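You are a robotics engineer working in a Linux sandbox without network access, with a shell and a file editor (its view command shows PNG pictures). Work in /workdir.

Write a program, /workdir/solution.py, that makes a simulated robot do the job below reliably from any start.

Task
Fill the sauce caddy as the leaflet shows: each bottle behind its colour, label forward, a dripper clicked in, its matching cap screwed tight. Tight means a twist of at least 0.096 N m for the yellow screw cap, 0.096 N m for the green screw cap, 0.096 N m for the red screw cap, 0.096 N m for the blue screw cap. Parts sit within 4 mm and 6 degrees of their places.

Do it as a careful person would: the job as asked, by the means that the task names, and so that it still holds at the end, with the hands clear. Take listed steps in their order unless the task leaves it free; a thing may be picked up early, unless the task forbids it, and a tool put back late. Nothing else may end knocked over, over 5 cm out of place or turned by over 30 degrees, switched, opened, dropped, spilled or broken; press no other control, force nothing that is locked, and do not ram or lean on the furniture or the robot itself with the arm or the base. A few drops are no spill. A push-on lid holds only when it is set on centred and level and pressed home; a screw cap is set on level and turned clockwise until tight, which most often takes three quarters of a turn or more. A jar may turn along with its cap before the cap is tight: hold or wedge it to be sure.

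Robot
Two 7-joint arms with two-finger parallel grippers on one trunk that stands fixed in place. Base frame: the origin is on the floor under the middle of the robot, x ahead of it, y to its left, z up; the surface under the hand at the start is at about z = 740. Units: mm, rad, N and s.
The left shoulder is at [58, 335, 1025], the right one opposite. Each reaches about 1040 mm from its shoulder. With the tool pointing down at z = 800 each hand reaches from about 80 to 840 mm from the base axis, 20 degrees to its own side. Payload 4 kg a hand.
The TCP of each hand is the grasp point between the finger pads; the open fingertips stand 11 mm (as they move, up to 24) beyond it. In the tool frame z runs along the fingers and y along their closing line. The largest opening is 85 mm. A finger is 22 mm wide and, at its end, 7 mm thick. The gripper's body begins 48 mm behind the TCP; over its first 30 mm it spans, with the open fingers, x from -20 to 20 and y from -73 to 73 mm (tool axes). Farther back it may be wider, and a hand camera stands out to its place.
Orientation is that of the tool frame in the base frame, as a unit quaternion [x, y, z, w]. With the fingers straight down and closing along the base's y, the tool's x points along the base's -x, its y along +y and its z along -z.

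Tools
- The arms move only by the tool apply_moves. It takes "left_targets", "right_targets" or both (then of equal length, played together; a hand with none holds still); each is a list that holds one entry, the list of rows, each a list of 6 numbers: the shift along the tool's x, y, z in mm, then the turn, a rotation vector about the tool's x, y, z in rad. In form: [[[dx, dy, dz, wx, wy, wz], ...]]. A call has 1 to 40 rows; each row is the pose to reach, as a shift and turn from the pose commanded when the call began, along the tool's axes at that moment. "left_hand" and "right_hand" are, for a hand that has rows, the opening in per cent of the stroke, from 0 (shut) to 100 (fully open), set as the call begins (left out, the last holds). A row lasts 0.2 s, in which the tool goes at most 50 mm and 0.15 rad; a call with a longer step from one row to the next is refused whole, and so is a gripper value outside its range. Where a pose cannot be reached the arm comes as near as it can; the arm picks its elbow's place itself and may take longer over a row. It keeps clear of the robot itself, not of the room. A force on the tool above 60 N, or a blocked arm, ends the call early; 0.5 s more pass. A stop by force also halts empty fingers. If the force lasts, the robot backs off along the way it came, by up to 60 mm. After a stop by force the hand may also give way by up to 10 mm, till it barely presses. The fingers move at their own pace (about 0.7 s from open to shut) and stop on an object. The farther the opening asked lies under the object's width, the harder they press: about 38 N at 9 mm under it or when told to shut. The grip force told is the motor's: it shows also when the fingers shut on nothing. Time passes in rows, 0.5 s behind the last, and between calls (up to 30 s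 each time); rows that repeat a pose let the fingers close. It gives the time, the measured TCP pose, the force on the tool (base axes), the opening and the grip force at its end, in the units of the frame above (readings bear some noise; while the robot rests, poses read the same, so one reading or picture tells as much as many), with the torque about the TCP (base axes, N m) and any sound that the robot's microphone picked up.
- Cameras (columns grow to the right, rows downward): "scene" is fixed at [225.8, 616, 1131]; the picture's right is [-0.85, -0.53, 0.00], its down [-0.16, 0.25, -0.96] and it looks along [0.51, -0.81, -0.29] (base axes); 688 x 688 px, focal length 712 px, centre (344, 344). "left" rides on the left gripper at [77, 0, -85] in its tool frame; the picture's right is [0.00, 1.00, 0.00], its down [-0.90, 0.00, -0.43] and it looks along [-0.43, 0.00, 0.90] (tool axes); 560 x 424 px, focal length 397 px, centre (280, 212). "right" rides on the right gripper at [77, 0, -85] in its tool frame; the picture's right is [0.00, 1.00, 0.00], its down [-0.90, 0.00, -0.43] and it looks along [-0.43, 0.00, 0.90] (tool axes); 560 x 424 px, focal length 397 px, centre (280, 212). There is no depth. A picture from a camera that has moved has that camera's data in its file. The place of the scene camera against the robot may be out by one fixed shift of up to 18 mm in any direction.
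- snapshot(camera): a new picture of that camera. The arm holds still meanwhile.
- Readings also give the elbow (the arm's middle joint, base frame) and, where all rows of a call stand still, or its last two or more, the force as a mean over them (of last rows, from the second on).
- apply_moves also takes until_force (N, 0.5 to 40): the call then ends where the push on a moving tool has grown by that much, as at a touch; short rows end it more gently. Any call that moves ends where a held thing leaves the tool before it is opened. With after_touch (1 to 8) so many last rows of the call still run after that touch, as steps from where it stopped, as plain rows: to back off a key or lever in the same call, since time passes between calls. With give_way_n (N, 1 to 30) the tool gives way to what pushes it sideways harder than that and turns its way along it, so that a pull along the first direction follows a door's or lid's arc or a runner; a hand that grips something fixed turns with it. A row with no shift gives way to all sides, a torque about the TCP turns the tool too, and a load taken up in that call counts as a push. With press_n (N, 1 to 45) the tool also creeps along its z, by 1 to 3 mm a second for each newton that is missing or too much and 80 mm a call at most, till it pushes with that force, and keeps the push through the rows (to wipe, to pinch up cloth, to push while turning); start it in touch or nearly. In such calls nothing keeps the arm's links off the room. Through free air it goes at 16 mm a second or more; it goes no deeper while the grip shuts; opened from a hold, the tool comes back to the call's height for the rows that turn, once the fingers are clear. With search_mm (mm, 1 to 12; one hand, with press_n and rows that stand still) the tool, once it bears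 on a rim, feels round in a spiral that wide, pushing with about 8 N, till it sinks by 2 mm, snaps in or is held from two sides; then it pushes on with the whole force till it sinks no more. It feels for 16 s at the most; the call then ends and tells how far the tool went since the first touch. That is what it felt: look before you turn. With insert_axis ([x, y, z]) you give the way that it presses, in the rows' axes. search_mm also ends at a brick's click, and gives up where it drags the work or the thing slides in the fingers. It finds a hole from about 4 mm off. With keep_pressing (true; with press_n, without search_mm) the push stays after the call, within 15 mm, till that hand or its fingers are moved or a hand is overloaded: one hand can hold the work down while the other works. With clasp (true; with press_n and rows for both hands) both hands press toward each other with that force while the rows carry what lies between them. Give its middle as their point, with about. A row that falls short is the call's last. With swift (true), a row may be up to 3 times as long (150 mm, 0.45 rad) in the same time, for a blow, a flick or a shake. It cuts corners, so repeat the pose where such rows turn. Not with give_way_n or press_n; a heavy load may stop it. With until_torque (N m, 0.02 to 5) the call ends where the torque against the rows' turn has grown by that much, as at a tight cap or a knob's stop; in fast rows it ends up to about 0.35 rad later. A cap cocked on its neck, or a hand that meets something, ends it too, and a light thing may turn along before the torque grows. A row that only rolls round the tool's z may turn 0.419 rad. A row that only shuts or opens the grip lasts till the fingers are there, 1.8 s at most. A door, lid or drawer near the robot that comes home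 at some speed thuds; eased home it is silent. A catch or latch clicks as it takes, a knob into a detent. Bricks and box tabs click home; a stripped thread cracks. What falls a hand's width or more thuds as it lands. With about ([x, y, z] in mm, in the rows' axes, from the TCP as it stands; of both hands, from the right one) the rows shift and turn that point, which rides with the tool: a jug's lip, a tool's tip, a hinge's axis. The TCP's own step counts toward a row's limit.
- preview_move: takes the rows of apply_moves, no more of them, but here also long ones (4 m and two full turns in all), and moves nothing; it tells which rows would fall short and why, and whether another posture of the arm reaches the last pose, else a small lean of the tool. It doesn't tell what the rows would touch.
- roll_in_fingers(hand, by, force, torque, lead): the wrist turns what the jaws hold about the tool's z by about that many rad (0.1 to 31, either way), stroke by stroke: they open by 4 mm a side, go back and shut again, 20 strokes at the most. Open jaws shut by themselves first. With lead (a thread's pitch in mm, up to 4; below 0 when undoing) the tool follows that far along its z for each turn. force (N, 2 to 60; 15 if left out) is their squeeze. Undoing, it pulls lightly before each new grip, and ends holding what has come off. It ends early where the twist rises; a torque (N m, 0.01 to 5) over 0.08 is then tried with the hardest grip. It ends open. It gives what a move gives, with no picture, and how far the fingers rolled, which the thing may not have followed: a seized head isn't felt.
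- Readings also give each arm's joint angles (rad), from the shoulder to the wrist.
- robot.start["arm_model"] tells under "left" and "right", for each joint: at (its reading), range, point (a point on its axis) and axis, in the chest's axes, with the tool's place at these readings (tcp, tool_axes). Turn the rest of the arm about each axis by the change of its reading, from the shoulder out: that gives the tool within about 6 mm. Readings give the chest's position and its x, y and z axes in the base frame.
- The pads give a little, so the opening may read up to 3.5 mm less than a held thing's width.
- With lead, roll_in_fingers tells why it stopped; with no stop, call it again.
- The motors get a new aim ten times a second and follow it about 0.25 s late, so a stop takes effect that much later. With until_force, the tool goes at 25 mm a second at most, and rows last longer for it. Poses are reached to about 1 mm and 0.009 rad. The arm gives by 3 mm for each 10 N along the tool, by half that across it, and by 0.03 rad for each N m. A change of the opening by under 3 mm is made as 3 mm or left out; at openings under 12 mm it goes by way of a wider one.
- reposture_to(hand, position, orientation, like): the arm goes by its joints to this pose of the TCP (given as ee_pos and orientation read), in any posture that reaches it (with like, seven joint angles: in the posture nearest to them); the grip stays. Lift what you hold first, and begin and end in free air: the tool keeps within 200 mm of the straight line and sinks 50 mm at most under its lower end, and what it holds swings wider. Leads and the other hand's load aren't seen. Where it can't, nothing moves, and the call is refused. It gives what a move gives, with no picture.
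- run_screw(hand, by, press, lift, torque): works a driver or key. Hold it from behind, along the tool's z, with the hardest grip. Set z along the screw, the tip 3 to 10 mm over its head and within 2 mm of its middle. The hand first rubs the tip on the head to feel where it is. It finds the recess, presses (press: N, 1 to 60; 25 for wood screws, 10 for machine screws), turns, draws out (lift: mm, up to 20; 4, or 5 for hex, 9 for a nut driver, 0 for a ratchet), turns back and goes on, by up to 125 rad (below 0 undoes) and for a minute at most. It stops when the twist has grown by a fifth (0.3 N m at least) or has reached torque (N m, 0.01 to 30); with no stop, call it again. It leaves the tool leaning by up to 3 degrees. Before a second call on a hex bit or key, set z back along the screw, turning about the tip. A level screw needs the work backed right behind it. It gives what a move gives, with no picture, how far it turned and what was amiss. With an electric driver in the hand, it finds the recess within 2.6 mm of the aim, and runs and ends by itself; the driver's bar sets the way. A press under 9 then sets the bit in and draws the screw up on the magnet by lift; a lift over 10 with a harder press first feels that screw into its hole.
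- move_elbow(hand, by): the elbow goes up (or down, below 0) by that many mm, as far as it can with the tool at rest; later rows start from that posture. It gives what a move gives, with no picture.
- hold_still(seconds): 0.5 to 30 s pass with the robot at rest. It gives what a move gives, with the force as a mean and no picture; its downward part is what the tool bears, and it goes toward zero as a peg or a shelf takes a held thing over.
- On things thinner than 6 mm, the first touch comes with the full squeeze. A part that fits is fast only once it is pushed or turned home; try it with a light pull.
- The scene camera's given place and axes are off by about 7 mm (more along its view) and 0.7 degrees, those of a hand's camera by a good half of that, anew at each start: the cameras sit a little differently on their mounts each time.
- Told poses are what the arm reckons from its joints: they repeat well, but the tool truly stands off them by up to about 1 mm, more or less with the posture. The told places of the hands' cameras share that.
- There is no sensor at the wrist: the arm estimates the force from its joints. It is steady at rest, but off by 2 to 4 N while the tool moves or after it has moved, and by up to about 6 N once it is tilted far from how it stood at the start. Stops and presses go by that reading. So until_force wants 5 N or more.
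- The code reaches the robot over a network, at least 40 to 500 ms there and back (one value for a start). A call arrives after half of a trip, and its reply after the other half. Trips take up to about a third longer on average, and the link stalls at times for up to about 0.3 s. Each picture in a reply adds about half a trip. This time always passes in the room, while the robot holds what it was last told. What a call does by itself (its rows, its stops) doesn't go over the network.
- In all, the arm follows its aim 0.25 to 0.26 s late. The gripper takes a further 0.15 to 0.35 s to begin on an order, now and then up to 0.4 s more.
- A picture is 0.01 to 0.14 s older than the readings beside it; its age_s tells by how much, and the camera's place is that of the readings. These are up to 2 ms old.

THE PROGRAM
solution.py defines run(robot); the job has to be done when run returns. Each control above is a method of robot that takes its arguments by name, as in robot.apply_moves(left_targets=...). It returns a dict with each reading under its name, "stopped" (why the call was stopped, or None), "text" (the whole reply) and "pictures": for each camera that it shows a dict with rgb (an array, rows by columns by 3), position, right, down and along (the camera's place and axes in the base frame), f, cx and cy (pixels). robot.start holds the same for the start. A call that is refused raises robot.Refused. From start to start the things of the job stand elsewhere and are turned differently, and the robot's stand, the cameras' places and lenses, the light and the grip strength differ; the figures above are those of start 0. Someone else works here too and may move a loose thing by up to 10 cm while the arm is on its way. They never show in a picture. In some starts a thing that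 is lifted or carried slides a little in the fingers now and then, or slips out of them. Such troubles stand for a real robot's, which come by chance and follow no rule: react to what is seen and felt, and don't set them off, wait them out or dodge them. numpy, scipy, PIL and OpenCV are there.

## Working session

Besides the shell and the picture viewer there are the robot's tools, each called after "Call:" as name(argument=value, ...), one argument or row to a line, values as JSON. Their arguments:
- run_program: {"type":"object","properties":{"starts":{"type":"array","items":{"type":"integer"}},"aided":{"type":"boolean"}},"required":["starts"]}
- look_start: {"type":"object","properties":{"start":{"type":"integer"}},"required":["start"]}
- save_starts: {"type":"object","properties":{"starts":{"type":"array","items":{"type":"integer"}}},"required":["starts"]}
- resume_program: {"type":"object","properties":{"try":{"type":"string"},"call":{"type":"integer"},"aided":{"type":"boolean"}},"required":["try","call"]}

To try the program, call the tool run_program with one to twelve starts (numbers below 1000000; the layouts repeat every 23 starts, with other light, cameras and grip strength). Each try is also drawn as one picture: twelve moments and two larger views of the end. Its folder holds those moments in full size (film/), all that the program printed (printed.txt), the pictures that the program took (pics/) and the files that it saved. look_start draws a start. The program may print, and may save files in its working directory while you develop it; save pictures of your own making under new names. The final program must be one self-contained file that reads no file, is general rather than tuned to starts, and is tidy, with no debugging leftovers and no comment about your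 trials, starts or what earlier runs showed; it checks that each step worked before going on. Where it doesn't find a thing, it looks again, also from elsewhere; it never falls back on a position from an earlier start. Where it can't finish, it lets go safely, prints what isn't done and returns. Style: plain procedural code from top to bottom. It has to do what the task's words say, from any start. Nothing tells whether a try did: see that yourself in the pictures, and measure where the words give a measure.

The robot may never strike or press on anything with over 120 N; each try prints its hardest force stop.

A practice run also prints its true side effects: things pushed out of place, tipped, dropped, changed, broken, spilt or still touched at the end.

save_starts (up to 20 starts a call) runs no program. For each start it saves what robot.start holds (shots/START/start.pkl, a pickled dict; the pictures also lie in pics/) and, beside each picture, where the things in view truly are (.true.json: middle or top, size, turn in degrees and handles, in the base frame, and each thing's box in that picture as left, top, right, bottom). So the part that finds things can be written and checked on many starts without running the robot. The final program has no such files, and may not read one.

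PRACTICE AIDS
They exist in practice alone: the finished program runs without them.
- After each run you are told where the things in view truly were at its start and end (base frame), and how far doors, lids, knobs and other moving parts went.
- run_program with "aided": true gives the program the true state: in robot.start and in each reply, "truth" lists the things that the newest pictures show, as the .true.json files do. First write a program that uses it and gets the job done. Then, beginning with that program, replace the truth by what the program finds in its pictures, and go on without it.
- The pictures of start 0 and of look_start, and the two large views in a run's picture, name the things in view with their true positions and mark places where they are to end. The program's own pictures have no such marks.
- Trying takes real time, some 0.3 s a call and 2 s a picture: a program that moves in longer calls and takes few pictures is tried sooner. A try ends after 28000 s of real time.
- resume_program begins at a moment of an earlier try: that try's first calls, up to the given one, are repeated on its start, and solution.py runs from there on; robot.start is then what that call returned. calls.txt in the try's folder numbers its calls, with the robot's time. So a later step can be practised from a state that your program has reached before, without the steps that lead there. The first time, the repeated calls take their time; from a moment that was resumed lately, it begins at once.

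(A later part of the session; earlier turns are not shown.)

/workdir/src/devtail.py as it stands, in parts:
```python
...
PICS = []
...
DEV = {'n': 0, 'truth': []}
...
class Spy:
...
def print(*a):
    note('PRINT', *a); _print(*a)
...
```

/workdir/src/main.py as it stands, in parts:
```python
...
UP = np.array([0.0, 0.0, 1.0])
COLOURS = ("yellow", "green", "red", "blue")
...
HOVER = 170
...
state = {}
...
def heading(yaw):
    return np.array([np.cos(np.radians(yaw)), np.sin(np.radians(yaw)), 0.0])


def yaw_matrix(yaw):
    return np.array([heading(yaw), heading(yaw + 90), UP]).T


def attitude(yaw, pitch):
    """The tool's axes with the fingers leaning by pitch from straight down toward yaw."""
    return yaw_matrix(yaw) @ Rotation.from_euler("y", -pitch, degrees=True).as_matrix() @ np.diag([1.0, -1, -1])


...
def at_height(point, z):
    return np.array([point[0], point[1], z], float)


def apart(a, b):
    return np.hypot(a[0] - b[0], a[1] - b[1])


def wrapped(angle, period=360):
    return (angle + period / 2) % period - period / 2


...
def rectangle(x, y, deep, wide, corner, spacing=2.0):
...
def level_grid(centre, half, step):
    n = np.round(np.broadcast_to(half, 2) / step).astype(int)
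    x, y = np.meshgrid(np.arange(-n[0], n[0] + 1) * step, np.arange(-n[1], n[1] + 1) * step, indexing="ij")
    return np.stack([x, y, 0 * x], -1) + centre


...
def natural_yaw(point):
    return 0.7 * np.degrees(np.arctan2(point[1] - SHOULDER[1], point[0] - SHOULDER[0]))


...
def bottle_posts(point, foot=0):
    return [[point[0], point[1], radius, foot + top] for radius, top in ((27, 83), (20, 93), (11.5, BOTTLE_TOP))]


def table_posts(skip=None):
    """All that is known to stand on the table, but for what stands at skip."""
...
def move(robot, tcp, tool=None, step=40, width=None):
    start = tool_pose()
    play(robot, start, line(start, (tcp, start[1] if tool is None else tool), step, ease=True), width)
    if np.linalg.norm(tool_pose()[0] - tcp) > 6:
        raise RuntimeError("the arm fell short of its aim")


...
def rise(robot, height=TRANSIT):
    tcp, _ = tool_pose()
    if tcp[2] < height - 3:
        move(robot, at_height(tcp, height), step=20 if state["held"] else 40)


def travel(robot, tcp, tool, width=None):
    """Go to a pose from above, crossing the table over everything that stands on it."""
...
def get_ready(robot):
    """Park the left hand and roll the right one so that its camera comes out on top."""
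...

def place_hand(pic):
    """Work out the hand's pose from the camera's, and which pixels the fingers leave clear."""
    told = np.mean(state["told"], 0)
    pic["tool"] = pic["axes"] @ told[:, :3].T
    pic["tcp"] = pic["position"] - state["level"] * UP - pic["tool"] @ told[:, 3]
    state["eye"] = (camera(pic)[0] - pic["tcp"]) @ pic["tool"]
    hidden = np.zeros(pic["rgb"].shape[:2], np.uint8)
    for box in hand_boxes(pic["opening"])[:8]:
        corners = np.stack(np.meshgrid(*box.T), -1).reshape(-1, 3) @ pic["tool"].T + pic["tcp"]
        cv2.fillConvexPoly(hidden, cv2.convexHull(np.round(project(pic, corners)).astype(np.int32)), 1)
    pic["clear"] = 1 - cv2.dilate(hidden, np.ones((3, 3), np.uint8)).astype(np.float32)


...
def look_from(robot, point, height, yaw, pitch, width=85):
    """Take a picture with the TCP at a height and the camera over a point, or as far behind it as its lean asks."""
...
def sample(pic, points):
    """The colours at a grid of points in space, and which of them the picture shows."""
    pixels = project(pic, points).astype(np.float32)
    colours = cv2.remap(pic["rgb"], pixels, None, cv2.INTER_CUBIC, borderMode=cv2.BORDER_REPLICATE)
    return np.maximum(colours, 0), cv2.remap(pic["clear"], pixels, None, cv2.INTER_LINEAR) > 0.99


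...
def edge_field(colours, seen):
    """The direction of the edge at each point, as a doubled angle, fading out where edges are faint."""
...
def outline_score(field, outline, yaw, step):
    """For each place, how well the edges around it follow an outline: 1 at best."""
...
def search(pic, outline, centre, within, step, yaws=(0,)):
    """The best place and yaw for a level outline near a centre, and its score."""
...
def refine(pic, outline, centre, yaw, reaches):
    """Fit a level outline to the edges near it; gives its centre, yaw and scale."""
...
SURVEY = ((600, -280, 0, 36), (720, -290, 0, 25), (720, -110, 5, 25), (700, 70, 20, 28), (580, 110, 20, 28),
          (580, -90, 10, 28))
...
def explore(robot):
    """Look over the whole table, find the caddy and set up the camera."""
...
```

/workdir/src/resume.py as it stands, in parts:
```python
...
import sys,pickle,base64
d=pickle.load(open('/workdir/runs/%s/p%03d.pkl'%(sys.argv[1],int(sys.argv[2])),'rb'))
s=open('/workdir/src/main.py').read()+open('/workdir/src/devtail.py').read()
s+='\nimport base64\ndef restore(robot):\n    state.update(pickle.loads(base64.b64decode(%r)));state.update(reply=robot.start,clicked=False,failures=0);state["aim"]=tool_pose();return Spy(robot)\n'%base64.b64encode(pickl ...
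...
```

View /workdir/tmp/a.png

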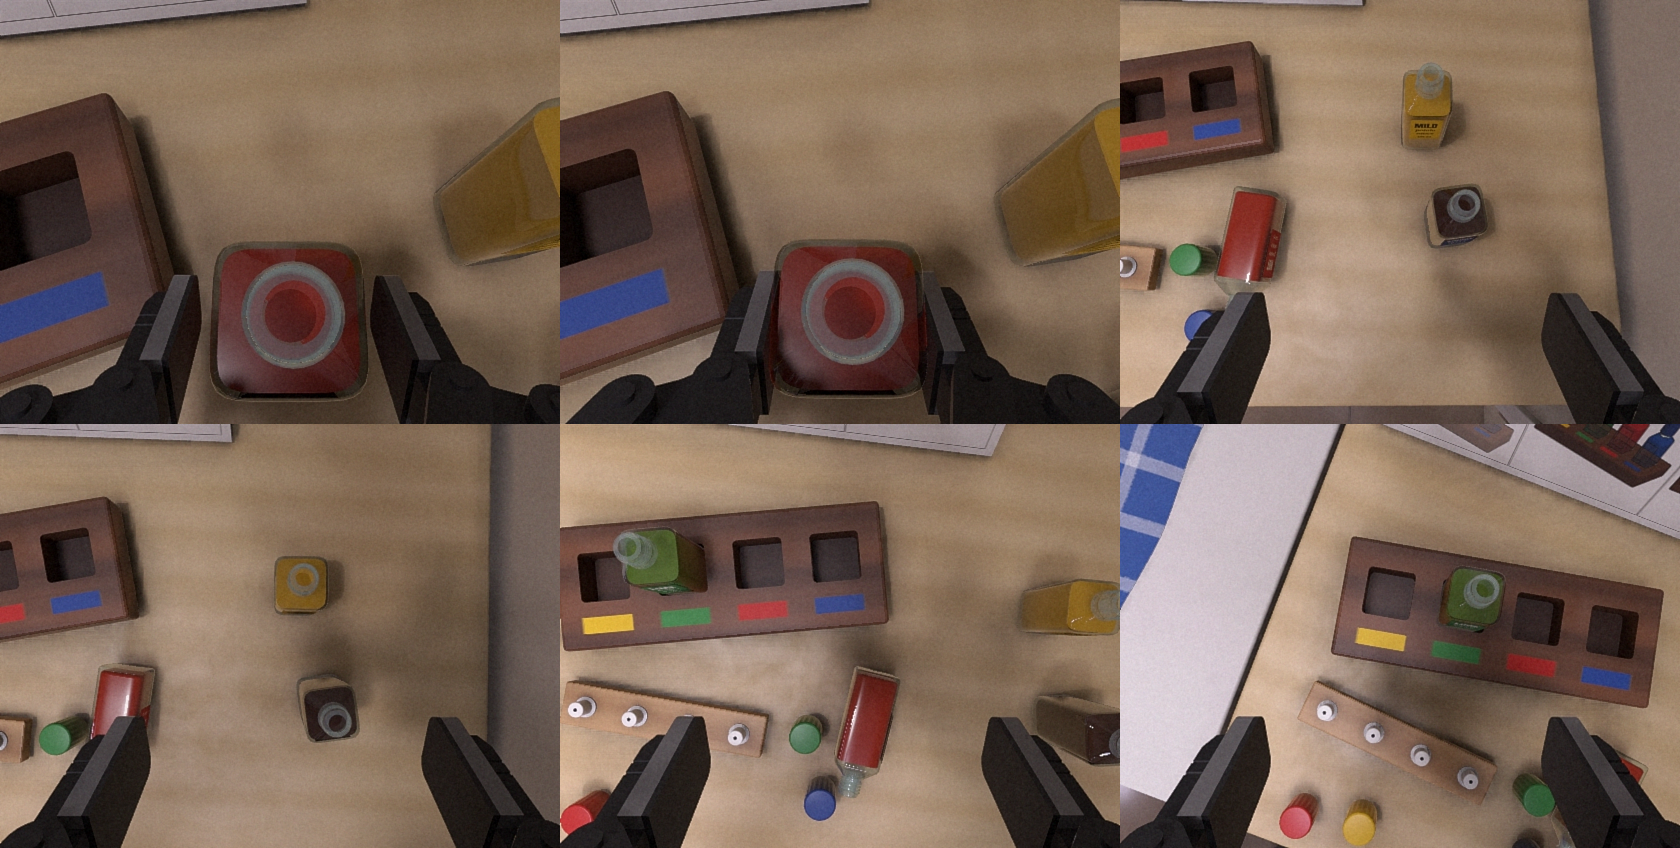

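```bash
cd /workdir; cat > tmp/tail_topple.py <<'EOF'

def topple(robot, rng, count):
    things = {t['name']: t for t in robot.start['truth']}
    ups = {n: at_height(t['centre'], 0) for n, t in things.items() if 'bottle' in n}
    extra = []
    for name in rng.permutation(sorted(ups))[:count]:
        p = ups.pop(name)
        posts = table_posts() + extra + [q for b in ups.values() for q in bottle_posts(b)]
        def room(a):
            pts = [p + d * heading(a) for d in (50, 80, 110, 135)]
            if pts[-1][0] < 530 or pts[-1][1] < -420 or pts[-1][0] > 880: return -99
            if any(apart(p - 40 * heading(a), b) < 40 for b in ups.values()): return -50
            return min(min(apart(q, post) - post[2] for post in posts) for q in pts)
        opts = [things[name]['yaw'] + 90 * k + rng.uniform(-10, 10) for k in range(4)]
        a = max(opts, key=lambda a: min(room(a), 22) + rng.uniform(0, 6))
        tool = attitude(natural_yaw(p), 32)
        start = at_height(p - 38 * heading(a), 0) - tool @ [0, 0, 20] + 102 * UP
        print('push', name, round(wrapped(a)), round(room(a)))
        try:
            travel(robot, start, tool, 0)
            move(robot, start + 95 * heading(a), tool, 12)
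        except RuntimeError as e: print(e)
        rise(robot)
        extra += [[*(p + d * heading(a))[:2], 25, 42] for d in (40, 70, 100, 130)]

def run(robot):
    robot = Spy(robot)
    state.update(reply=robot.start, level=740.0, mount=np.zeros(6), eye=np.array([77.0, 0, -85]), told=[],
                 failures=0, held=None, topped=False, clicked=False, bottles={}, caps={}, drippers=[], fallen=[],
                 stage=dict.fromkeys(COLOURS, "loose"))
    get_ready(robot)
    explore(robot)
    state.pop("survey")
    topple(robot, np.random.default_rng(int(robot.start['pictures']['scene']['rgb'].sum())), 2)
    seen = {}
    for x, y, yaw, pitch in SURVEY:
        look_from(robot, np.array([x, y, 0]), 290, yaw, pitch)
        seen.update({t['name']: t for t in DEV['truth'] if 'bottle' in t['name']})
    for n, t in seen.items():
        if t['tilt'] > 30:
            p = at_height(t['centre'], 0)
            look_from(robot, p, HOVER, natural_yaw(p), 30)
            print(len(PICS) - 1, {k: v for k, v in t.items() if k != 'box'})
EOF
cat src/main.py src/devtail.py tmp/tail_topple.py > solution.py
```

```text
(no output)
```

Call:
run_program(
  starts=[300,301,302,303,304,305,306,307,308,309],
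  aided=true,
)

```text
start 300: the program ran to its end; ended at 111 s after 67 calls; force stops 0; side effects: none; picture: runs/030_start300/film.png
truly, at the start (base frame, mm): sauce caddy middle [762.0, 15.0, 758.0], turned -94.0 degrees; yellow-label bottle middle [775.0, -286.0, 798.0], turned -104.0 degrees; green-label bottle middle [573.0, -182.0, 798.0], turned -91.0 degrees; red-label bottle middle [687.0, -174.0, 798.0], turned -100.0 degrees; blue-label bottle middle [674.0, -330.0, 798.0], turned -88.0 degrees; white dripper middle [637.0, 143.0, 760.0], turned -1.0 degrees; yellow screw cap middle [575.0, 70.0, 757.0], turned 19.0 degrees; white dripper middle [637.0, 95.0, 760.0], turned -1.0 degrees; green screw cap middle [565.0, -91.0, 757.0], turned 31.0 degrees; white dripper middle [636.0, 47.0, 760.0], turned -1.0 degrees; red screw cap middle [566.0, 176.0, 757.0], turned 10.0 degrees; white dripper middle [635.0, -1.0, 760.0], turned -1.0 degrees; blue screw cap middle [637.0, -115.0, 757.0], turned 6.0 degrees; dripper stand middle [636.0, 71.0, 748.0], turned -91.0 degrees
truly, at the end (base frame, mm): sauce caddy middle [762.0, 15.0, 758.0], turned -94.0 degrees; yellow-label bottle middle [775.0, -286.0, 798.0], turned -104.0 degrees; green-label bottle middle [573.0, -182.0, 798.0], turned -91.0 degrees; red-label bottle middle [756.0, -186.0, 761.0], turned -100.0 degrees; blue-label bottle middle [604.0, -333.0, 761.0], turned -88.0 degrees; white dripper middle [637.0, 143.0, 760.0], turned -1.0 degrees; yellow screw cap middle [575.0, 70.0, 757.0], turned 19.0 degrees; white dripper middle [637.0, 95.0, 760.0], turned -1.0 degrees; green screw cap middle [565.0, -91.0, 757.0], turned 31.0 degrees; white dripper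 middle [636.0, 47.0, 760.0], turned -1.0 degrees; red screw cap middle [566.0, 176.0, 757.0], turned 10.0 degrees; white dripper middle [635.0, -1.0, 760.0], turned -1.0 degrees; blue screw cap middle [637.0, -115.0, 757.0], turned 6.0 degrees; sauce caddy leaflet middle [950.0, -106.0, 873.0], turned -88.0 degrees; dripper stand middle [636.0, 71.0, 748.0], turned -91.0 degrees
push red-label bottle -4 45
push blue-label bottle 176 114
15 {'name': 'red-label bottle', 'centre': [756.0, -186.0, 761.0], 'size': [42.0, 42.0, 116.0], 'yaw': -100.0, 'tilt': 90, 'foot_top_z': [740.0, 782.0]}
16 {'name': 'blue-label bottle', 'centre': [604.0, -333.0, 761.0], 'size': [42.0, 42.0, 116.0], 'yaw': -88.0, 'tilt': 90, 'foot_top_z': [740.0, 782.0]}

start 301: the program ran to its end; ended at 101 s after 71 calls; force stops 0; side effects: none; picture: runs/030_start301/film.png
truly, at the start (base frame, mm): sauce caddy middle [782.0, 1.0, 758.0], turned -93.0 degrees; yellow-label bottle middle [736.0, -321.0, 798.0], turned -120.0 degrees; green-label bottle middle [571.0, -146.0, 798.0], turned -106.0 degrees; red-label bottle middle [697.0, -201.0, 798.0], turned -54.0 degrees; blue-label bottle middle [608.0, -220.0, 798.0], turned -103.0 degrees; white dripper middle [649.0, 151.0, 760.0], turned 12.0 degrees; yellow screw cap middle [582.0, 43.0, 757.0], turned -21.0 degrees; white dripper middle [659.0, 104.0, 760.0], turned 12.0 degrees; green screw cap middle [659.0, -85.0, 757.0], turned -22.0 degrees; white dripper middle [669.0, 57.0, 760.0], turned 12.0 degrees; red screw cap middle [583.0, 152.0, 757.0], turned 28.0 degrees; white dripper middle [679.0, 10.0, 760.0], turned 12.0 degrees; blue screw cap middle [555.0, -26.0, 757.0], turned 14.0 degrees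; dripper stand middle [664.0, 80.0, 748.0], turned -78.0 degrees
truly, at the end (base frame, mm): sauce caddy middle [782.0, 1.0, 758.0], turned -93.0 degrees; yellow-label bottle middle [796.0, -355.0, 761.0], turned -120.0 degrees; green-label bottle middle [571.0, -146.0, 798.0], turned -106.0 degrees; red-label bottle middle [656.0, -144.0, 761.0], turned 126.0 degrees; blue-label bottle middle [608.0, -220.0, 798.0], turned -103.0 degrees; white dripper middle [649.0, 151.0, 760.0], turned 12.0 degrees; yellow screw cap middle [582.0, 43.0, 757.0], turned -21.0 degrees; white dripper middle [659.0, 104.0, 760.0], turned 12.0 degrees; green screw cap middle [659.0, -85.0, 757.0], turned -22.0 degrees; white dripper middle [669.0, 57.0, 760.0], turned 12.0 degrees; red screw cap middle [583.0, 152.0, 757.0], turned 28.0 degrees; white dripper middle [679.0, 10.0, 760.0], turned 12.0 degrees; blue screw cap middle [555.0, -26.0, 757.0], turned 14.0 degrees; dripper stand middle [664.0, 80.0, 748.0], turned -78.0 degrees; sauce caddy leaflet middle [990.0, -148.0, 873.0], turned -91.0 degrees
push red-label bottle 121 15
push yellow-label bottle -30 182
15 {'name': 'yellow-label bottle', 'centre': [796.0, -355.0, 761.0], 'size': [42.0, 42.0, 116.0], 'yaw': -120.0, 'tilt': 90, 'foot_top_z': [740.0, 782.0]}
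16 {'name': 'red-label bottle', 'centre': [656.0, -144.0, 761.0], 'size': [42.0, 42.0, 116.0], 'yaw': 126.0, 'tilt': 90, 'foot_top_z': [740.0, 782.0]}

start 302: the program ran to its end; ended at 80 s after 65 calls; force stops 0; side effects: none; picture: runs/030_start302/film.png
truly, at the start (base frame, mm): sauce caddy middle [772.0, 29.0, 758.0], turned -94.0 degrees; yellow-label bottle middle [762.0, -267.0, 798.0], turned -73.0 degrees; green-label bottle middle [628.0, -156.0, 798.0], turned -59.0 degrees; red-label bottle middle [709.0, -184.0, 798.0], turned -109.0 degrees; blue-label bottle middle [609.0, -315.0, 798.0], turned -129.0 degrees; white dripper middle [637.0, 163.0, 760.0], turned 2.0 degrees; yellow screw cap middle [635.0, -41.0, 757.0], turned -12.0 degrees; white dripper middle [639.0, 115.0, 760.0], turned 2.0 degrees; green screw cap middle [635.0, -94.0, 757.0], turned 15.0 degrees; white dripper middle [641.0, 67.0, 760.0], turned 2.0 degrees; red screw cap middle [582.0, 172.0, 757.0], turned -20.0 degrees; white dripper middle [644.0, 19.0, 760.0], turned 2.0 degrees; blue screw cap middle [559.0, -46.0, 757.0], turned -7.0 degrees; dripper stand middle [640.0, 91.0, 748.0], turned -88.0 degrees
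truly, at the end (base frame, mm): sauce caddy middle [772.0, 29.0, 758.0], turned -94.0 degrees; yellow-label bottle middle [762.0, -267.0, 798.0], turned -73.0 degrees; green-label bottle middle [664.0, -216.0, 761.0], turned 121.0 degrees; red-label bottle middle [709.0, -184.0, 798.0], turned -109.0 degrees; blue-label bottle middle [663.0, -359.0, 761.0], turned -129.0 degrees; white dripper middle [637.0, 163.0, 760.0], turned 2.0 degrees; yellow screw cap middle [635.0, -41.0, 757.0], turned -12.0 degrees; white dripper middle [639.0, 115.0, 760.0], turned 2.0 degrees; green screw cap middle [635.0, -94.0, 757.0], turned 15.0 degrees; white dripper middle [641.0, 67.0, 760.0], turned 2.0 degrees; red screw cap middle [582.0, 172.0, 757.0], turned -20.0 degrees; white dripper middle [644.0, 19.0, 760.0], turned 2.0 degrees; blue screw cap middle [559.0, -46.0, 757.0], turned -7.0 degrees; sauce caddy leaflet middle [993.0, -92.0, 873.0], turned -93.0 degrees
push green-label bottle -60 31
push blue-label bottle -34 61
15 {'name': 'green-label bottle', 'centre': [664.0, -216.0, 761.0], 'size': [42.0, 42.0, 116.0], 'yaw': 121.0, 'tilt': 90, 'foot_top_z': [740.0, 782.0]}
16 {'name': 'blue-label bottle', 'centre': [663.0, -359.0, 761.0], 'size': [42.0, 42.0, 116.0], 'yaw': -129.0, 'tilt': 90, 'foot_top_z': [740.0, 782.0]}

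start 303: the program ran to its end; ended at 74 s after 63 calls; force stops 0; side effects: none; picture: runs/030_start303/film.png
truly, at the start (base frame, mm): sauce caddy middle [796.0, 31.0, 758.0], turned -79.0 degrees; yellow-label bottle middle [779.0, -280.0, 798.0], turned -66.0 degrees; green-label bottle middle [652.0, -128.0, 798.0], turned -102.0 degrees; red-label bottle middle [695.0, -225.0, 798.0], turned -86.0 degrees; blue-label bottle middle [586.0, -301.0, 798.0], turned -116.0 degrees; white dripper middle [665.0, 100.0, 760.0], turned -4.0 degrees; yellow screw cap middle [544.0, 73.0, 757.0], turned -1.0 degrees; white dripper middle [661.0, 52.0, 760.0], turned -4.0 degrees; green screw cap middle [574.0, -151.0, 757.0], turned 14.0 degrees; white dripper middle [658.0, 4.0, 760.0], turned -4.0 degrees; red screw cap middle [646.0, 181.0, 757.0], turned -8.0 degrees; white dripper middle [655.0, -44.0, 760.0], turned -4.0 degrees; blue screw cap middle [549.0, -1.0, 757.0], turned -23.0 degrees; dripper stand middle [660.0, 28.0, 748.0], turned -94.0 degrees
truly, at the end (base frame, mm): sauce caddy middle [796.0, 31.0, 758.0], turned -79.0 degrees; yellow-label bottle middle [779.0, -280.0, 798.0], turned -66.0 degrees; green-label bottle middle [652.0, -128.0, 798.0], turned -102.0 degrees; red-label bottle middle [700.0, -294.0, 761.0], turned 94.0 degrees; blue-label bottle middle [617.0, -239.0, 761.0], turned 64.0 degrees; white dripper middle [665.0, 100.0, 760.0], turned -4.0 degrees; yellow screw cap middle [544.0, 73.0, 757.0], turned -1.0 degrees; white dripper middle [661.0, 52.0, 760.0], turned -4.0 degrees; green screw cap middle [574.0, -151.0, 757.0], turned 14.0 degrees; white dripper middle [658.0, 4.0, 760.0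], turned -4.0 degrees; red screw cap middle [646.0, 181.0, 757.0], turned -8.0 degrees; white dripper middle [655.0, -44.0, 760.0], turned -4.0 degrees; blue screw cap middle [549.0, -1.0, 757.0], turned -23.0 degrees; dripper stand middle [660.0, 28.0, 748.0], turned -94.0 degrees; sauce caddy leaflet middle [1004.0, -66.0, 873.0], turned -86.0 degrees
push red-label bottle -91 58
push blue-label bottle 66 24
15 {'name': 'red-label bottle', 'centre': [700.0, -294.0, 761.0], 'size': [42.0, 42.0, 116.0], 'yaw': 94.0, 'tilt': 90, 'foot_top_z': [740.0, 782.0]}
16 {'name': 'blue-label bottle', 'centre': [617.0, -239.0, 761.0], 'size': [42.0, 42.0, 116.0], 'yaw': 64.0, 'tilt': 90, 'foot_top_z': [740.0, 782.0]}

start 304: the program ran to its end; ended at 88 s after 66 calls; force stops 0; side effects: none; picture: runs/030_start304/film.png
truly, at the start (base frame, mm): sauce caddy middle [765.0, 10.0, 758.0], turned -90.0 degrees; yellow-label bottle middle [753.0, -296.0, 798.0], turned -61.0 degrees; green-label bottle middle [576.0, -140.0, 798.0], turned -117.0 degrees; red-label bottle middle [758.0, -213.0, 798.0], turned -111.0 degrees; blue-label bottle middle [679.0, -231.0, 798.0], turned -82.0 degrees; white dripper middle [644.0, 134.0, 760.0], turned -5.0 degrees; yellow screw cap middle [548.0, 39.0, 757.0], turned 12.0 degrees; white dripper middle [640.0, 86.0, 760.0], turned -5.0 degrees; green screw cap middle [601.0, -78.0, 757.0], turned 6.0 degrees; white dripper middle [636.0, 39.0, 760.0], turned -5.0 degrees; red screw cap middle [557.0, 136.0, 757.0], turned -1.0 degrees; white dripper middle [632.0, -9.0, 760.0], turned -5.0 degrees; blue screw cap middle [568.0, -25.0, 757.0], turned 15.0 degrees; dripper stand middle [638.0, 62.0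, 748.0], turned -95.0 degrees
truly, at the end (base frame, mm): sauce caddy middle [765.0, 10.0, 758.0], turned -90.0 degrees; yellow-label bottle middle [753.0, -296.0, 798.0], turned -61.0 degrees; green-label bottle middle [576.0, -140.0, 798.0], turned -117.0 degrees; red-label bottle middle [824.0, -238.0, 761.0], turned -111.0 degrees; blue-label bottle middle [669.0, -162.0, 761.0], turned 98.0 degrees; white dripper middle [644.0, 134.0, 760.0], turned -5.0 degrees; yellow screw cap middle [548.0, 39.0, 757.0], turned 12.0 degrees; white dripper middle [640.0, 86.0, 760.0], turned -5.0 degrees; green screw cap middle [601.0, -78.0, 757.0], turned 6.0 degrees; white dripper middle [636.0, 39.0, 760.0], turned -5.0 degrees; red screw cap middle [557.0, 136.0, 757.0], turned -1.0 degrees; white dripper middle [632.0, -9.0, 760.0], turned -5.0 degrees; blue screw cap middle [568.0, -25.0, 757.0], turned 15.0 degrees; dripper stand middle [638.0, 62.0, 748.0], turned -95.0 degrees; sauce caddy leaflet middle [993.0, -34.0, 873.0], turned -85.0 degrees
push red-label bottle -27 51
push blue-label bottle 97 41
15 {'name': 'red-label bottle', 'centre': [824.0, -238.0, 761.0], 'size': [42.0, 42.0, 116.0], 'yaw': -111.0, 'tilt': 90, 'foot_top_z': [740.0, 782.0]}
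16 {'name': 'blue-label bottle', 'centre': [669.0, -162.0, 761.0], 'size': [42.0, 42.0, 116.0], 'yaw': 98.0, 'tilt': 90, 'foot_top_z': [740.0, 782.0]}

start 305: the program ran to its end; ended at 89 s after 67 calls; force stops 0; side effects: none; picture: runs/030_start305/film.png
truly, at the start (base frame, mm): sauce caddy middle [770.0, 6.0, 758.0], turned -97.0 degrees; yellow-label bottle middle [714.0, -305.0, 798.0], turned -63.0 degrees; green-label bottle middle [594.0, -187.0, 798.0], turned -88.0 degrees; red-label bottle middle [711.0, -209.0, 798.0], turned -104.0 degrees; blue-label bottle middle [562.0, -250.0, 798.0], turned -100.0 degrees; white dripper middle [633.0, 94.0, 760.0], turned 7.0 degrees; yellow screw cap middle [574.0, 51.0, 757.0], turned -9.0 degrees; white dripper middle [640.0, 47.0, 760.0], turned 7.0 degrees; green screw cap middle [612.0, -117.0, 757.0], turned -3.0 degrees; white dripper middle [646.0, -1.0, 760.0], turned 7.0 degrees; red screw cap middle [570.0, 116.0, 757.0], turned 2.0 degrees; white dripper middle [652.0, -49.0, 760.0], turned 7.0 degrees; blue screw cap middle [550.0, -28.0, 757.0], turned 0.0 degrees; dripper stand middle [643.0, 23.0, 748.0], turned -83.0 degrees
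truly, at the end (base frame, mm): sauce caddy middle [770.0, 6.0, 758.0], turned -97.0 degrees; yellow-label bottle middle [777.0, -272.0, 761.0], turned -63.0 degrees; green-label bottle middle [594.0, -187.0, 798.0], turned -88.0 degrees; red-label bottle middle [693.0, -277.0, 761.0], turned 76.0 degrees; blue-label bottle middle [562.0, -250.0, 798.0], turned -100.0 degrees; white dripper middle [633.0, 94.0, 760.0], turned 7.0 degrees; yellow screw cap middle [574.0, 51.0, 757.0], turned -9.0 degrees; white dripper middle [640.0, 47.0, 760.0], turned 7.0 degrees; green screw cap middle [612.0, -117.0, 757.0], turned -3.0 degrees; white dripper middle [646.0, -1.0, 760.0], turned 7.0 degrees; red screw cap middle [570.0, 116.0, 757.0], turned 2.0 degrees; white dripper middle [652.0, -49.0, 760.0], turned 7.0 degrees; blue screw cap middle [550.0, -28.0, 757.0], turned 0.0 degrees; dripper stand middle [643.0, 23.0, 748.0], turned -83.0 degrees; sauce caddy leaflet middle [996.0, -74.0, 873.0], turned -90.0 degrees
push yellow-label bottle 24 63
push red-label bottle -97 25
15 {'name': 'yellow-label bottle', 'centre': [777.0, -272.0, 761.0], 'size': [42.0, 42.0, 116.0], 'yaw': -63.0, 'tilt': 90, 'foot_top_z': [740.0, 782.0]}
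16 {'name': 'red-label bottle', 'centre': [693.0, -277.0, 761.0], 'size': [42.0, 42.0, 116.0], 'yaw': 76.0, 'tilt': 90, 'foot_top_z': [740.0, 782.0]}

start 306: the program ran to its end; ended at 88 s after 69 calls; force stops 0; side effects: none; picture: runs/030_start306/film.png
truly, at the start (base frame, mm): sauce caddy middle [792.0, 12.0, 758.0], turned -79.0 degrees; yellow-label bottle middle [731.0, -255.0, 798.0], turned -85.0 degrees; green-label bottle middle [569.0, -131.0, 798.0], turned -116.0 degrees; red-label bottle middle [658.0, -205.0, 798.0], turned -69.0 degrees; blue-label bottle middle [731.0, -316.0, 798.0], turned -94.0 degrees; white dripper middle [646.0, 90.0, 760.0], turned 9.0 degrees; yellow screw cap middle [654.0, 158.0, 757.0], turned 13.0 degrees; white dripper middle [654.0, 43.0, 760.0], turned 9.0 degrees; green screw cap middle [557.0, -68.0, 757.0], turned 13.0 degrees; white dripper middle [661.0, -5.0, 760.0], turned 9.0 degrees; red screw cap middle [548.0, 54.0, 757.0], turned -14.0 degrees; white dripper middle [669.0, -52.0, 760.0], turned 9.0 degrees; blue screw cap middle [652.0, -109.0, 757.0], turned 8.0 degrees; dripper stand middle [658.0, 19.0, 748.0], turned -81.0 degrees
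truly, at the end (base frame, mm): sauce caddy middle [792.0, 12.0, 758.0], turned -79.0 degrees; yellow-label bottle middle [731.0, -255.0, 798.0], turned -85.0 degrees; green-label bottle middle [631.0, -153.0, 761.0], turned -106.0 degrees; red-label bottle middle [658.0, -205.0, 798.0], turned -71.0 degrees; blue-label bottle middle [801.0, -320.0, 761.0], turned -93.0 degrees; white dripper middle [646.0, 90.0, 760.0], turned 9.0 degrees; yellow screw cap middle [654.0, 158.0, 757.0], turned 13.0 degrees; white dripper middle [654.0, 43.0, 760.0], turned 9.0 degrees; green screw cap middle [557.0, -68.0, 757.0], turned 13.0 degrees; white dripper middle [661.0, -5.0, 760.0], turned 9.0 degrees; red screw cap middle [548.0, 54.0, 757.0], turned -14.0 degrees; white dripper middle [669.0, -52.0, 760.0], turned 9.0 degrees; blue screw cap middle [652.0, -109.0, 757.0], turned 8.0 degrees; sauce caddy leaflet middle [1009.0, -35.0, 873.0], turned -89.0 degrees; dripper stand middle [658.0, 19.0, 748.0], turned -81.0 degrees
push blue-label bottle 4 49
push green-label bottle -25 3
15 {'name': 'green-label bottle', 'centre': [631.0, -153.0, 761.0], 'size': [42.0, 42.0, 116.0], 'yaw': -106.0, 'tilt': 90, 'foot_top_z': [740.0, 782.0]}
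16 {'name': 'blue-label bottle', 'centre': [801.0, -320.0, 761.0], 'size': [42.0, 42.0, 116.0], 'yaw': -93.0, 'tilt': 90, 'foot_top_z': [740.0, 782.0]}

start 307: the program ran to its end; ended at 77 s after 63 calls; force stops 0; side effects: none; picture: runs/030_start307/film.png
truly, at the start (base frame, mm): sauce caddy middle [766.0, 32.0, 758.0], turned -92.0 degrees; yellow-label bottle middle [723.0, -296.0, 798.0], turned -112.0 degrees; green-label bottle middle [663.0, -141.0, 798.0], turned -80.0 degrees; red-label bottle middle [714.0, -213.0, 798.0], turned -117.0 degrees; blue-label bottle middle [584.0, -295.0, 798.0], turned -62.0 degrees; white dripper middle [640.0, 75.0, 760.0], turned 1.0 degrees; yellow screw cap middle [651.0, 147.0, 757.0], turned 14.0 degrees; white dripper middle [641.0, 27.0, 760.0], turned 1.0 degrees; green screw cap middle [569.0, -85.0, 757.0], turned -38.0 degrees; white dripper middle [642.0, -21.0, 760.0], turned 1.0 degrees; red screw cap middle [549.0, 50.0, 757.0], turned 6.0 degrees; white dripper middle [643.0, -69.0, 760.0], turned 1.0 degrees; blue screw cap middle [571.0, -32.0, 757.0], turned -13.0 degrees; dripper stand middle [641.0, 3.0, 748.0], turned -89.0 degrees
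truly, at the end (base frame, mm): sauce caddy middle [766.0, 32.0, 758.0], turned -92.0 degrees; yellow-label bottle middle [723.0, -296.0, 798.0], turned -112.0 degrees; green-label bottle middle [663.0, -141.0, 798.0], turned -80.0 degrees; red-label bottle middle [684.0, -276.0, 761.0], turned 64.0 degrees; blue-label bottle middle [606.0, -209.0, 761.0], turned 55.0 degrees; white dripper middle [640.0, 75.0, 760.0], turned 1.0 degrees; yellow screw cap middle [651.0, 147.0, 757.0], turned 14.0 degrees; white dripper middle [641.0, 27.0, 760.0], turned 1.0 degrees; green screw cap middle [569.0, -85.0, 757.0], turned -38.0 degrees; white dripper middle [642.0, -21.0, 760.0], turned 1.0 degrees; red screw cap middle [549.0, 50.0, 757.0], turned 6.0 degrees; white dripper middle [643.0, -69.0, 760.0], turned 1.0 degrees; blue screw cap middle [571.0, -32.0, 757.0], turned -13.0 degrees; dripper stand middle [641.0, 3.0, 748.0], turned -89.0 degrees; sauce caddy leaflet middle [989.0, -129.0, 873.0], turned -99.0 degrees
push red-label bottle -126 30
push blue-label bottle 21 -14
15 {'name': 'red-label bottle', 'centre': [684.0, -276.0, 761.0], 'size': [42.0, 42.0, 116.0], 'yaw': 64.0, 'tilt': 90, 'foot_top_z': [740.0, 782.0]}
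16 {'name': 'blue-label bottle', 'centre': [606.0, -209.0, 761.0], 'size': [42.0, 42.0, 116.0], 'yaw': 55.0, 'tilt': 90, 'foot_top_z': [740.0, 782.0]}

start 308: the program ran to its end; ended at 109 s after 68 calls; force stops 0; side effects: none; picture: runs/030_start308/film.png
truly, at the start (base frame, mm): sauce caddy middle [777.0, 16.0, 758.0], turned -102.0 degrees; yellow-label bottle middle [725.0, -291.0, 798.0], turned -92.0 degrees; green-label bottle middle [596.0, -157.0, 798.0], turned -127.0 degrees; red-label bottle middle [707.0, -221.0, 798.0], turned -112.0 degrees; blue-label bottle middle [642.0, -313.0, 798.0], turned -92.0 degrees; white dripper middle [648.0, 103.0, 760.0], turned 3.0 degrees; yellow screw cap middle [583.0, 53.0, 757.0], turned 12.0 degrees; white dripper middle [650.0, 56.0, 760.0], turned 3.0 degrees; green screw cap middle [571.0, -76.0, 757.0], turned 27.0 degrees; white dripper middle [652.0, 8.0, 760.0], turned 3.0 degrees; red screw cap middle [584.0, 137.0, 757.0], turned 9.0 degrees; white dripper middle [655.0, -40.0, 760.0], turned 3.0 degrees; blue screw cap middle [588.0, -12.0, 757.0], turned -19.0 degrees; dripper stand middle [651.0, 32.0, 748.0], turned -87.0 degrees
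truly, at the end (base frame, mm): sauce caddy middle [777.0, 16.0, 758.0], turned -102.0 degrees; yellow-label bottle middle [725.0, -291.0, 798.0], turned -92.0 degrees; green-label bottle middle [596.0, -157.0, 798.0], turned -127.0 degrees; red-label bottle middle [772.0, -248.0, 761.0], turned -112.0 degrees; blue-label bottle middle [644.0, -244.0, 761.0], turned 88.0 degrees; white dripper middle [648.0, 103.0, 760.0], turned 3.0 degrees; yellow screw cap middle [583.0, 53.0, 757.0], turned 12.0 degrees; white dripper middle [650.0, 56.0, 760.0], turned 3.0 degrees; green screw cap middle [571.0, -76.0, 757.0], turned 27.0 degrees; white dripper middle [652.0, 8.0, 760.0], turned 3.0 degrees; red screw cap middle [584.0, 137.0, 757.0], turned 9.0 degrees; white dripper middle [655.0, -40.0, 760.0], turned 3.0 degrees; blue screw cap middle [588.0, -12.0, 757.0], turned -19.0 degrees; dripper stand middle [651.0, 32.0, 748.0], turned -87.0 degrees; sauce caddy leaflet middle [990.0, -67.0, 873.0], turned -93.0 degrees
push red-label bottle -22 31
push blue-label bottle 88 28
15 {'name': 'red-label bottle', 'centre': [772.0, -248.0, 761.0], 'size': [42.0, 42.0, 116.0], 'yaw': -112.0, 'tilt': 90, 'foot_top_z': [740.0, 782.0]}
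16 {'name': 'blue-label bottle', 'centre': [644.0, -244.0, 761.0], 'size': [42.0, 42.0, 116.0], 'yaw': 88.0, 'tilt': 90, 'foot_top_z': [740.0, 782.0]}

start 309: the program ran to its end; ended at 96 s after 68 calls; force stops 0; side effects: none; picture: runs/030_start309/film.png
truly, at the start (base frame, mm): sauce caddy middle [792.0, 35.0, 758.0], turned -76.0 degrees; yellow-label bottle middle [767.0, -282.0, 798.0], turned -54.0 degrees; green-label bottle middle [616.0, -152.0, 798.0], turned -59.0 degrees; red-label bottle middle [706.0, -194.0, 798.0], turned -60.0 degrees; blue-label bottle middle [595.0, -251.0, 798.0], turned -66.0 degrees; white dripper middle [664.0, 73.0, 760.0], turned 1.0 degrees; yellow screw cap middle [555.0, 47.0, 757.0], turned 29.0 degrees; white dripper middle [665.0, 25.0, 760.0], turned 1.0 degrees; green screw cap middle [574.0, -61.0, 757.0], turned -13.0 degrees; white dripper middle [666.0, -23.0, 760.0], turned 1.0 degrees; red screw cap middle [549.0, 129.0, 757.0], turned -10.0 degrees; white dripper middle [667.0, -71.0, 760.0], turned 1.0 degrees; blue screw cap middle [591.0, -10.0, 757.0], turned -6.0 degrees; dripper stand middle [666.0, 1.0, 748.0], turned -89.0 degrees
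truly, at the end (base frame, mm): sauce caddy middle [792.0, 35.0, 758.0], turned -76.0 degrees; yellow-label bottle middle [711.0, -324.0, 761.0], turned -54.0 degrees; green-label bottle middle [616.0, -152.0, 798.0], turned -59.0 degrees; red-label bottle middle [766.0, -159.0, 761.0], turned -60.0 degrees; blue-label bottle middle [595.0, -251.0, 798.0], turned -66.0 degrees; white dripper middle [664.0, 73.0, 760.0], turned 1.0 degrees; yellow screw cap middle [555.0, 47.0, 757.0], turned 29.0 degrees; white dripper middle [665.0, 25.0, 760.0], turned 1.0 degrees; green screw cap middle [574.0, -61.0, 757.0], turned -13.0 degrees; white dripper middle [666.0, -23.0, 760.0], turned 1.0 degrees; red screw cap middle [549.0, 129.0, 757.0], turned -10.0 degrees; white dripper middle [667.0, -71.0, 760.0], turned 1.0 degrees; blue screw cap middle [591.0, -10.0, 757.0], turned -6.0 degrees; dripper stand middle [666.0, 1.0, 748.0], turned -89.0 degrees; sauce caddy leaflet middle [1001.0, -90.0, 873.0], turned -91.0 degrees
push yellow-label bottle -144 93
push red-label bottle 29 18
15 {'name': 'yellow-label bottle', 'centre': [711.0, -324.0, 761.0], 'size': [42.0, 42.0, 116.0], 'yaw': -54.0, 'tilt': 90, 'foot_top_z': [740.0, 782.0]}
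16 {'name': 'red-label bottle', 'centre': [766.0, -159.0, 761.0], 'size': [42.0, 42.0, 116.0], 'yaw': -60.0, 'tilt': 90, 'foot_top_z': [740.0, 782.0]}
```

```bash
cd /workdir; cp src/solution_v7_final.py solution.py; cat > tmp/fl.py <<'EOF'
import pickle,cv2,numpy as np,sys,glob,re
G={}
exec(open('/workdir/src/main.py').read().replace('#D',''),G)
G['note']=lambda *a:None; G['keep']=lambda p:None; G['truth']=lambda n:[]
state=G['state']
def load(run,k):
    d=pickle.load(open('/workdir/runs/%s/p%03d.pkl'%(run,k),'rb'))
    d['rgb']=cv2.imdecode(d['png'],1).astype(np.float32)
    state.update(d['state']); G['place_hand'](d); return d
def truths(run):
    txt=open('/workdir/runs/%s/printed.txt'%run).read()
    push={m[0]:float(m[1]) for m in re.findall(r'push (\S+ bottle) (-?\d+)',txt)}
    out=[]
    for l in txt.split('\n'):
        if l[:2] in('15','16'):
            t=eval(l[3:]);a=min([t['yaw']+90*k for k in range(4)],key=lambda a:abs(G['wrapped'](a-push[t['name']])))
            if run.endswith('307') and 'blue' in t['name']: a=55
            out.append((int(l[:2]),t['name'],np.array(t['centre'])*[1,1,0]-16*G['heading'](a),G['wrapped'](a)))
    return out
RUNS=['030_start%d'%k for k in range(300,310)]
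EOF
python - <<'EOF'
exec(open('/workdir/tmp/fl.py').read())
tiles=[]
for r in RUNS:
    for k,n,p,a in truths(r):
        pic=load(r,k)
        g=G['level_grid'](np.array([12,0,0]),(75,38),0.5)@G['yaw_matrix'](a).T+p+[0,0,30]
        c,seen=G['sample'](pic,g); tiles.append(np.clip(c,0,255).astype(np.uint8)[::-1,::-1,::-1])
cv2.imwrite('tmp/a.png',np.vstack([np.hstack(tiles[:10]),np.hstack(tiles[10:])]))
EOF
```

```text
(no output)
```

View /workdir/tmp/a.png

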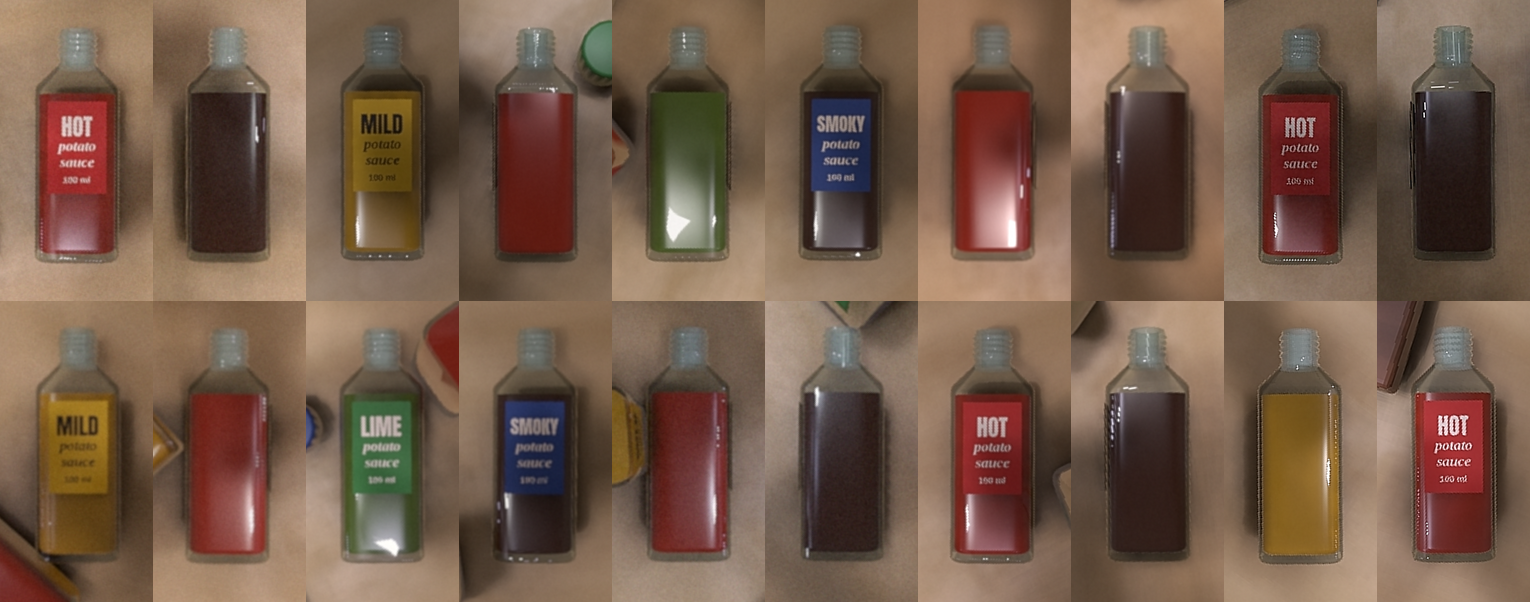

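```bash
cd /workdir; cat > tmp/f2.py <<'EOF'
exec(open('/workdir/tmp/fl.py').read())
import time
from scipy import ndimage
globals().update({k:v for k,v in G.items() if k[0]!='_'})
SIDE=np.concatenate([rectangle(0,0,80,38,2),rectangle(63,0,20,18,1,1)])
def spot2(pics,z=28):
    grid=level_grid(np.array([690,-80,z]),(190,380),1.5)
    total,count=0,0
    for pic in pics:
        colours,seen=sample(pic,grid)
        total=total+edge_field(colours,seen);count=count+seen
    field=np.float32(total/(count+0.4))
    yaws=np.arange(0,360,6)
    sc=np.array([outline_score(field,SIDE,y,1.5) for y in yaws])
    score=sc.max(0)
    peaks=(score==ndimage.maximum_filter(score,31))&(score>0.15)
    o=np.argsort(-score[peaks])
    return grid[peaks][o],yaws[sc.argmax(0)][peaks][o],score[peaks][o]
for r in RUNS:
    pics=[load(r,k) for k in range(9,15)]
    T=truths(r);t=time.time()
    P,Y,S=spot2(pics)
    line=''
    for p,y,s in list(zip(P,Y,S))[:6]:
        m=min(T,key=lambda t:apart(t[2],p))
        line+=('[HIT %.2f d%.0f a%.0f] '%(s,apart(m[2],p),wrapped(y-m[3])) if apart(m[2],p)<30 else '(%.2f %d %d) '%(s,p[0],p[1]))
    print(r[-3:],line,'%.1fs'%(time.time()-t))
    for k,n,p,a in T:
        pic=load(r,k)
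        c,y,s=search(pic,SIDE,at_height(p,30),20,1,np.arange(0,360,3))
        c2,y2,s2=search(pic,SIDE,at_height(p,30),20,1,np.arange(-90,90,3)+a+180)
        c3,y3,sc=refine(pic,SIDE,c,y,(2,1.5))
        print('     ',n[:5],'%.2f flipped %.2f'%(s,s2),((c-p)@yaw_matrix(a))[:2].round(1),round(wrapped(y-a),1),((c3-p)@yaw_matrix(a))[:2].round(1),round(wrapped(y3-a),1))
EOF
python tmp/f2.py
```

```text
300 [HIT 0.57 d3 a-2] [HIT 0.54 d2 a-2] (0.37 636 31) (0.36 721 -84) (0.36 637 77) (0.35 637 110)  1.0s
      red-l 0.68 flipped 0.51 [-0.2  1. ] -2.0 [-1.   0.3] -1.2
      blue- 0.76 flipped 0.56 [ 1. -0.] 1.0 [0.8 1.1] 0.2
301 [HIT 0.55 d1 a0] [HIT 0.48 d5 a0] (0.38 742 -104) (0.34 747 -36) (0.34 754 109) (0.33 753 32)  1.0s
      yello 0.70 flipped 0.53 [ 1.4 -0.4] 0.0 [0.2 0. ] -0.2
      red-l 0.75 flipped 0.53 [ 0.8 -0.6] 0.0 [ 0.7 -1.3] 1.0
302 [HIT 0.52 d4 a-1] [HIT 0.52 d4 a3] (0.36 732 -75) (0.34 745 61) (0.34 642 83) (0.33 639 128)  1.0s
      green 0.63 flipped 0.47 [0.5 0.9] -1.0 [0.9 1.4] -1.0
      blue- 0.74 flipped 0.56 [ 1.4 -0.1] 0.0 [1.5 0. ] -0.5
303 [HIT 0.52 d2 a2] [HIT 0.51 d3 a2] (0.37 784 -77) (0.37 760 53) (0.35 745 130) (0.35 772 -12)  1.0s
      red-l 0.70 flipped 0.53 [ 1.  -0.1] 2.0 [1.5 0.4] 0.5
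      blue- 0.71 flipped 0.50 [1.8 0.9] -1.0 [1.5 0.5] -0.3
304 [HIT 0.48 d3 a-3] [HIT 0.47 d2 a-2] (0.41 732 40) (0.40 732 -92) (0.39 732 116) (0.37 732 -18)  1.0s
      red-l 0.73 flipped 0.54 [-0.9 -0.4] 0.0 [-2.1 -0.8] 0.4
      blue- 0.68 flipped 0.47 [ 1.8 -1.3] 1.0 [ 1.5 -0.1] 0.5
305 [HIT 0.51 d4 a-4] [HIT 0.50 d4 a3] (0.38 724 -95) (0.36 742 38) (0.34 733 -30) (0.33 750 116)  1.0s
      yello 0.68 flipped 0.48 [ 0.9 -0.5] 0.0 [ 0.7 -0.8] 0.2
      red-l 0.72 flipped 0.52 [1.  0.2] -1.0 [0.6 0.8] -0.8
306 [HIT 0.47 d2 a4] [HIT 0.43 d3 a3] (0.38 780 -93) (0.37 769 -33) (0.37 741 110) (0.37 756 34)  1.0s
      green 0.62 flipped 0.49 [ 0.3 -1. ] 1.0 [ 0.6 -0.8] 0.9
      blue- 0.66 flipped 0.52 [-0.1  1. ] 0.0 [0.8 0.7] -1.2
307 [HIT 0.52 d3 a-1] [HIT 0.51 d3 a-4] (0.38 736 62) (0.35 733 -5) (0.35 727 -74) (0.33 640 41)  1.0s
      red-l 0.66 flipped 0.50 [ 0.9 -1.8] -1.0 [ 1.5 -2.2] -0.4
      blue- 0.64 flipped 0.50 [1.6 1.1] -1.0 [1.7 0.6] -0.9
308 [HIT 0.55 d4 a-2] [HIT 0.51 d3 a2] (0.40 724 -75) (0.37 751 52) (0.36 738 -15) (0.34 792 -254)  0.9s
      red-l 0.70 flipped 0.55 [0. 0.] 1.0 [-0.4  0.2] 0.2
      blue- 0.67 flipped 0.54 [1. 0.] -1.0 [1.5 0.2] -0.1
309 [HIT 0.54 d2 a0] [HIT 0.53 d1 a0] (0.37 784 -72) (0.36 754 55) (0.36 771 -12) (0.34 736 131)  0.9s
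      yello 0.71 flipped 0.52 [0. 0.] 0.0 [0.3 0.2] 0.3
      red-l 0.69 flipped 0.55 [1.4 0.4] 0.0 [ 1.4 -0.4] 0.3
```

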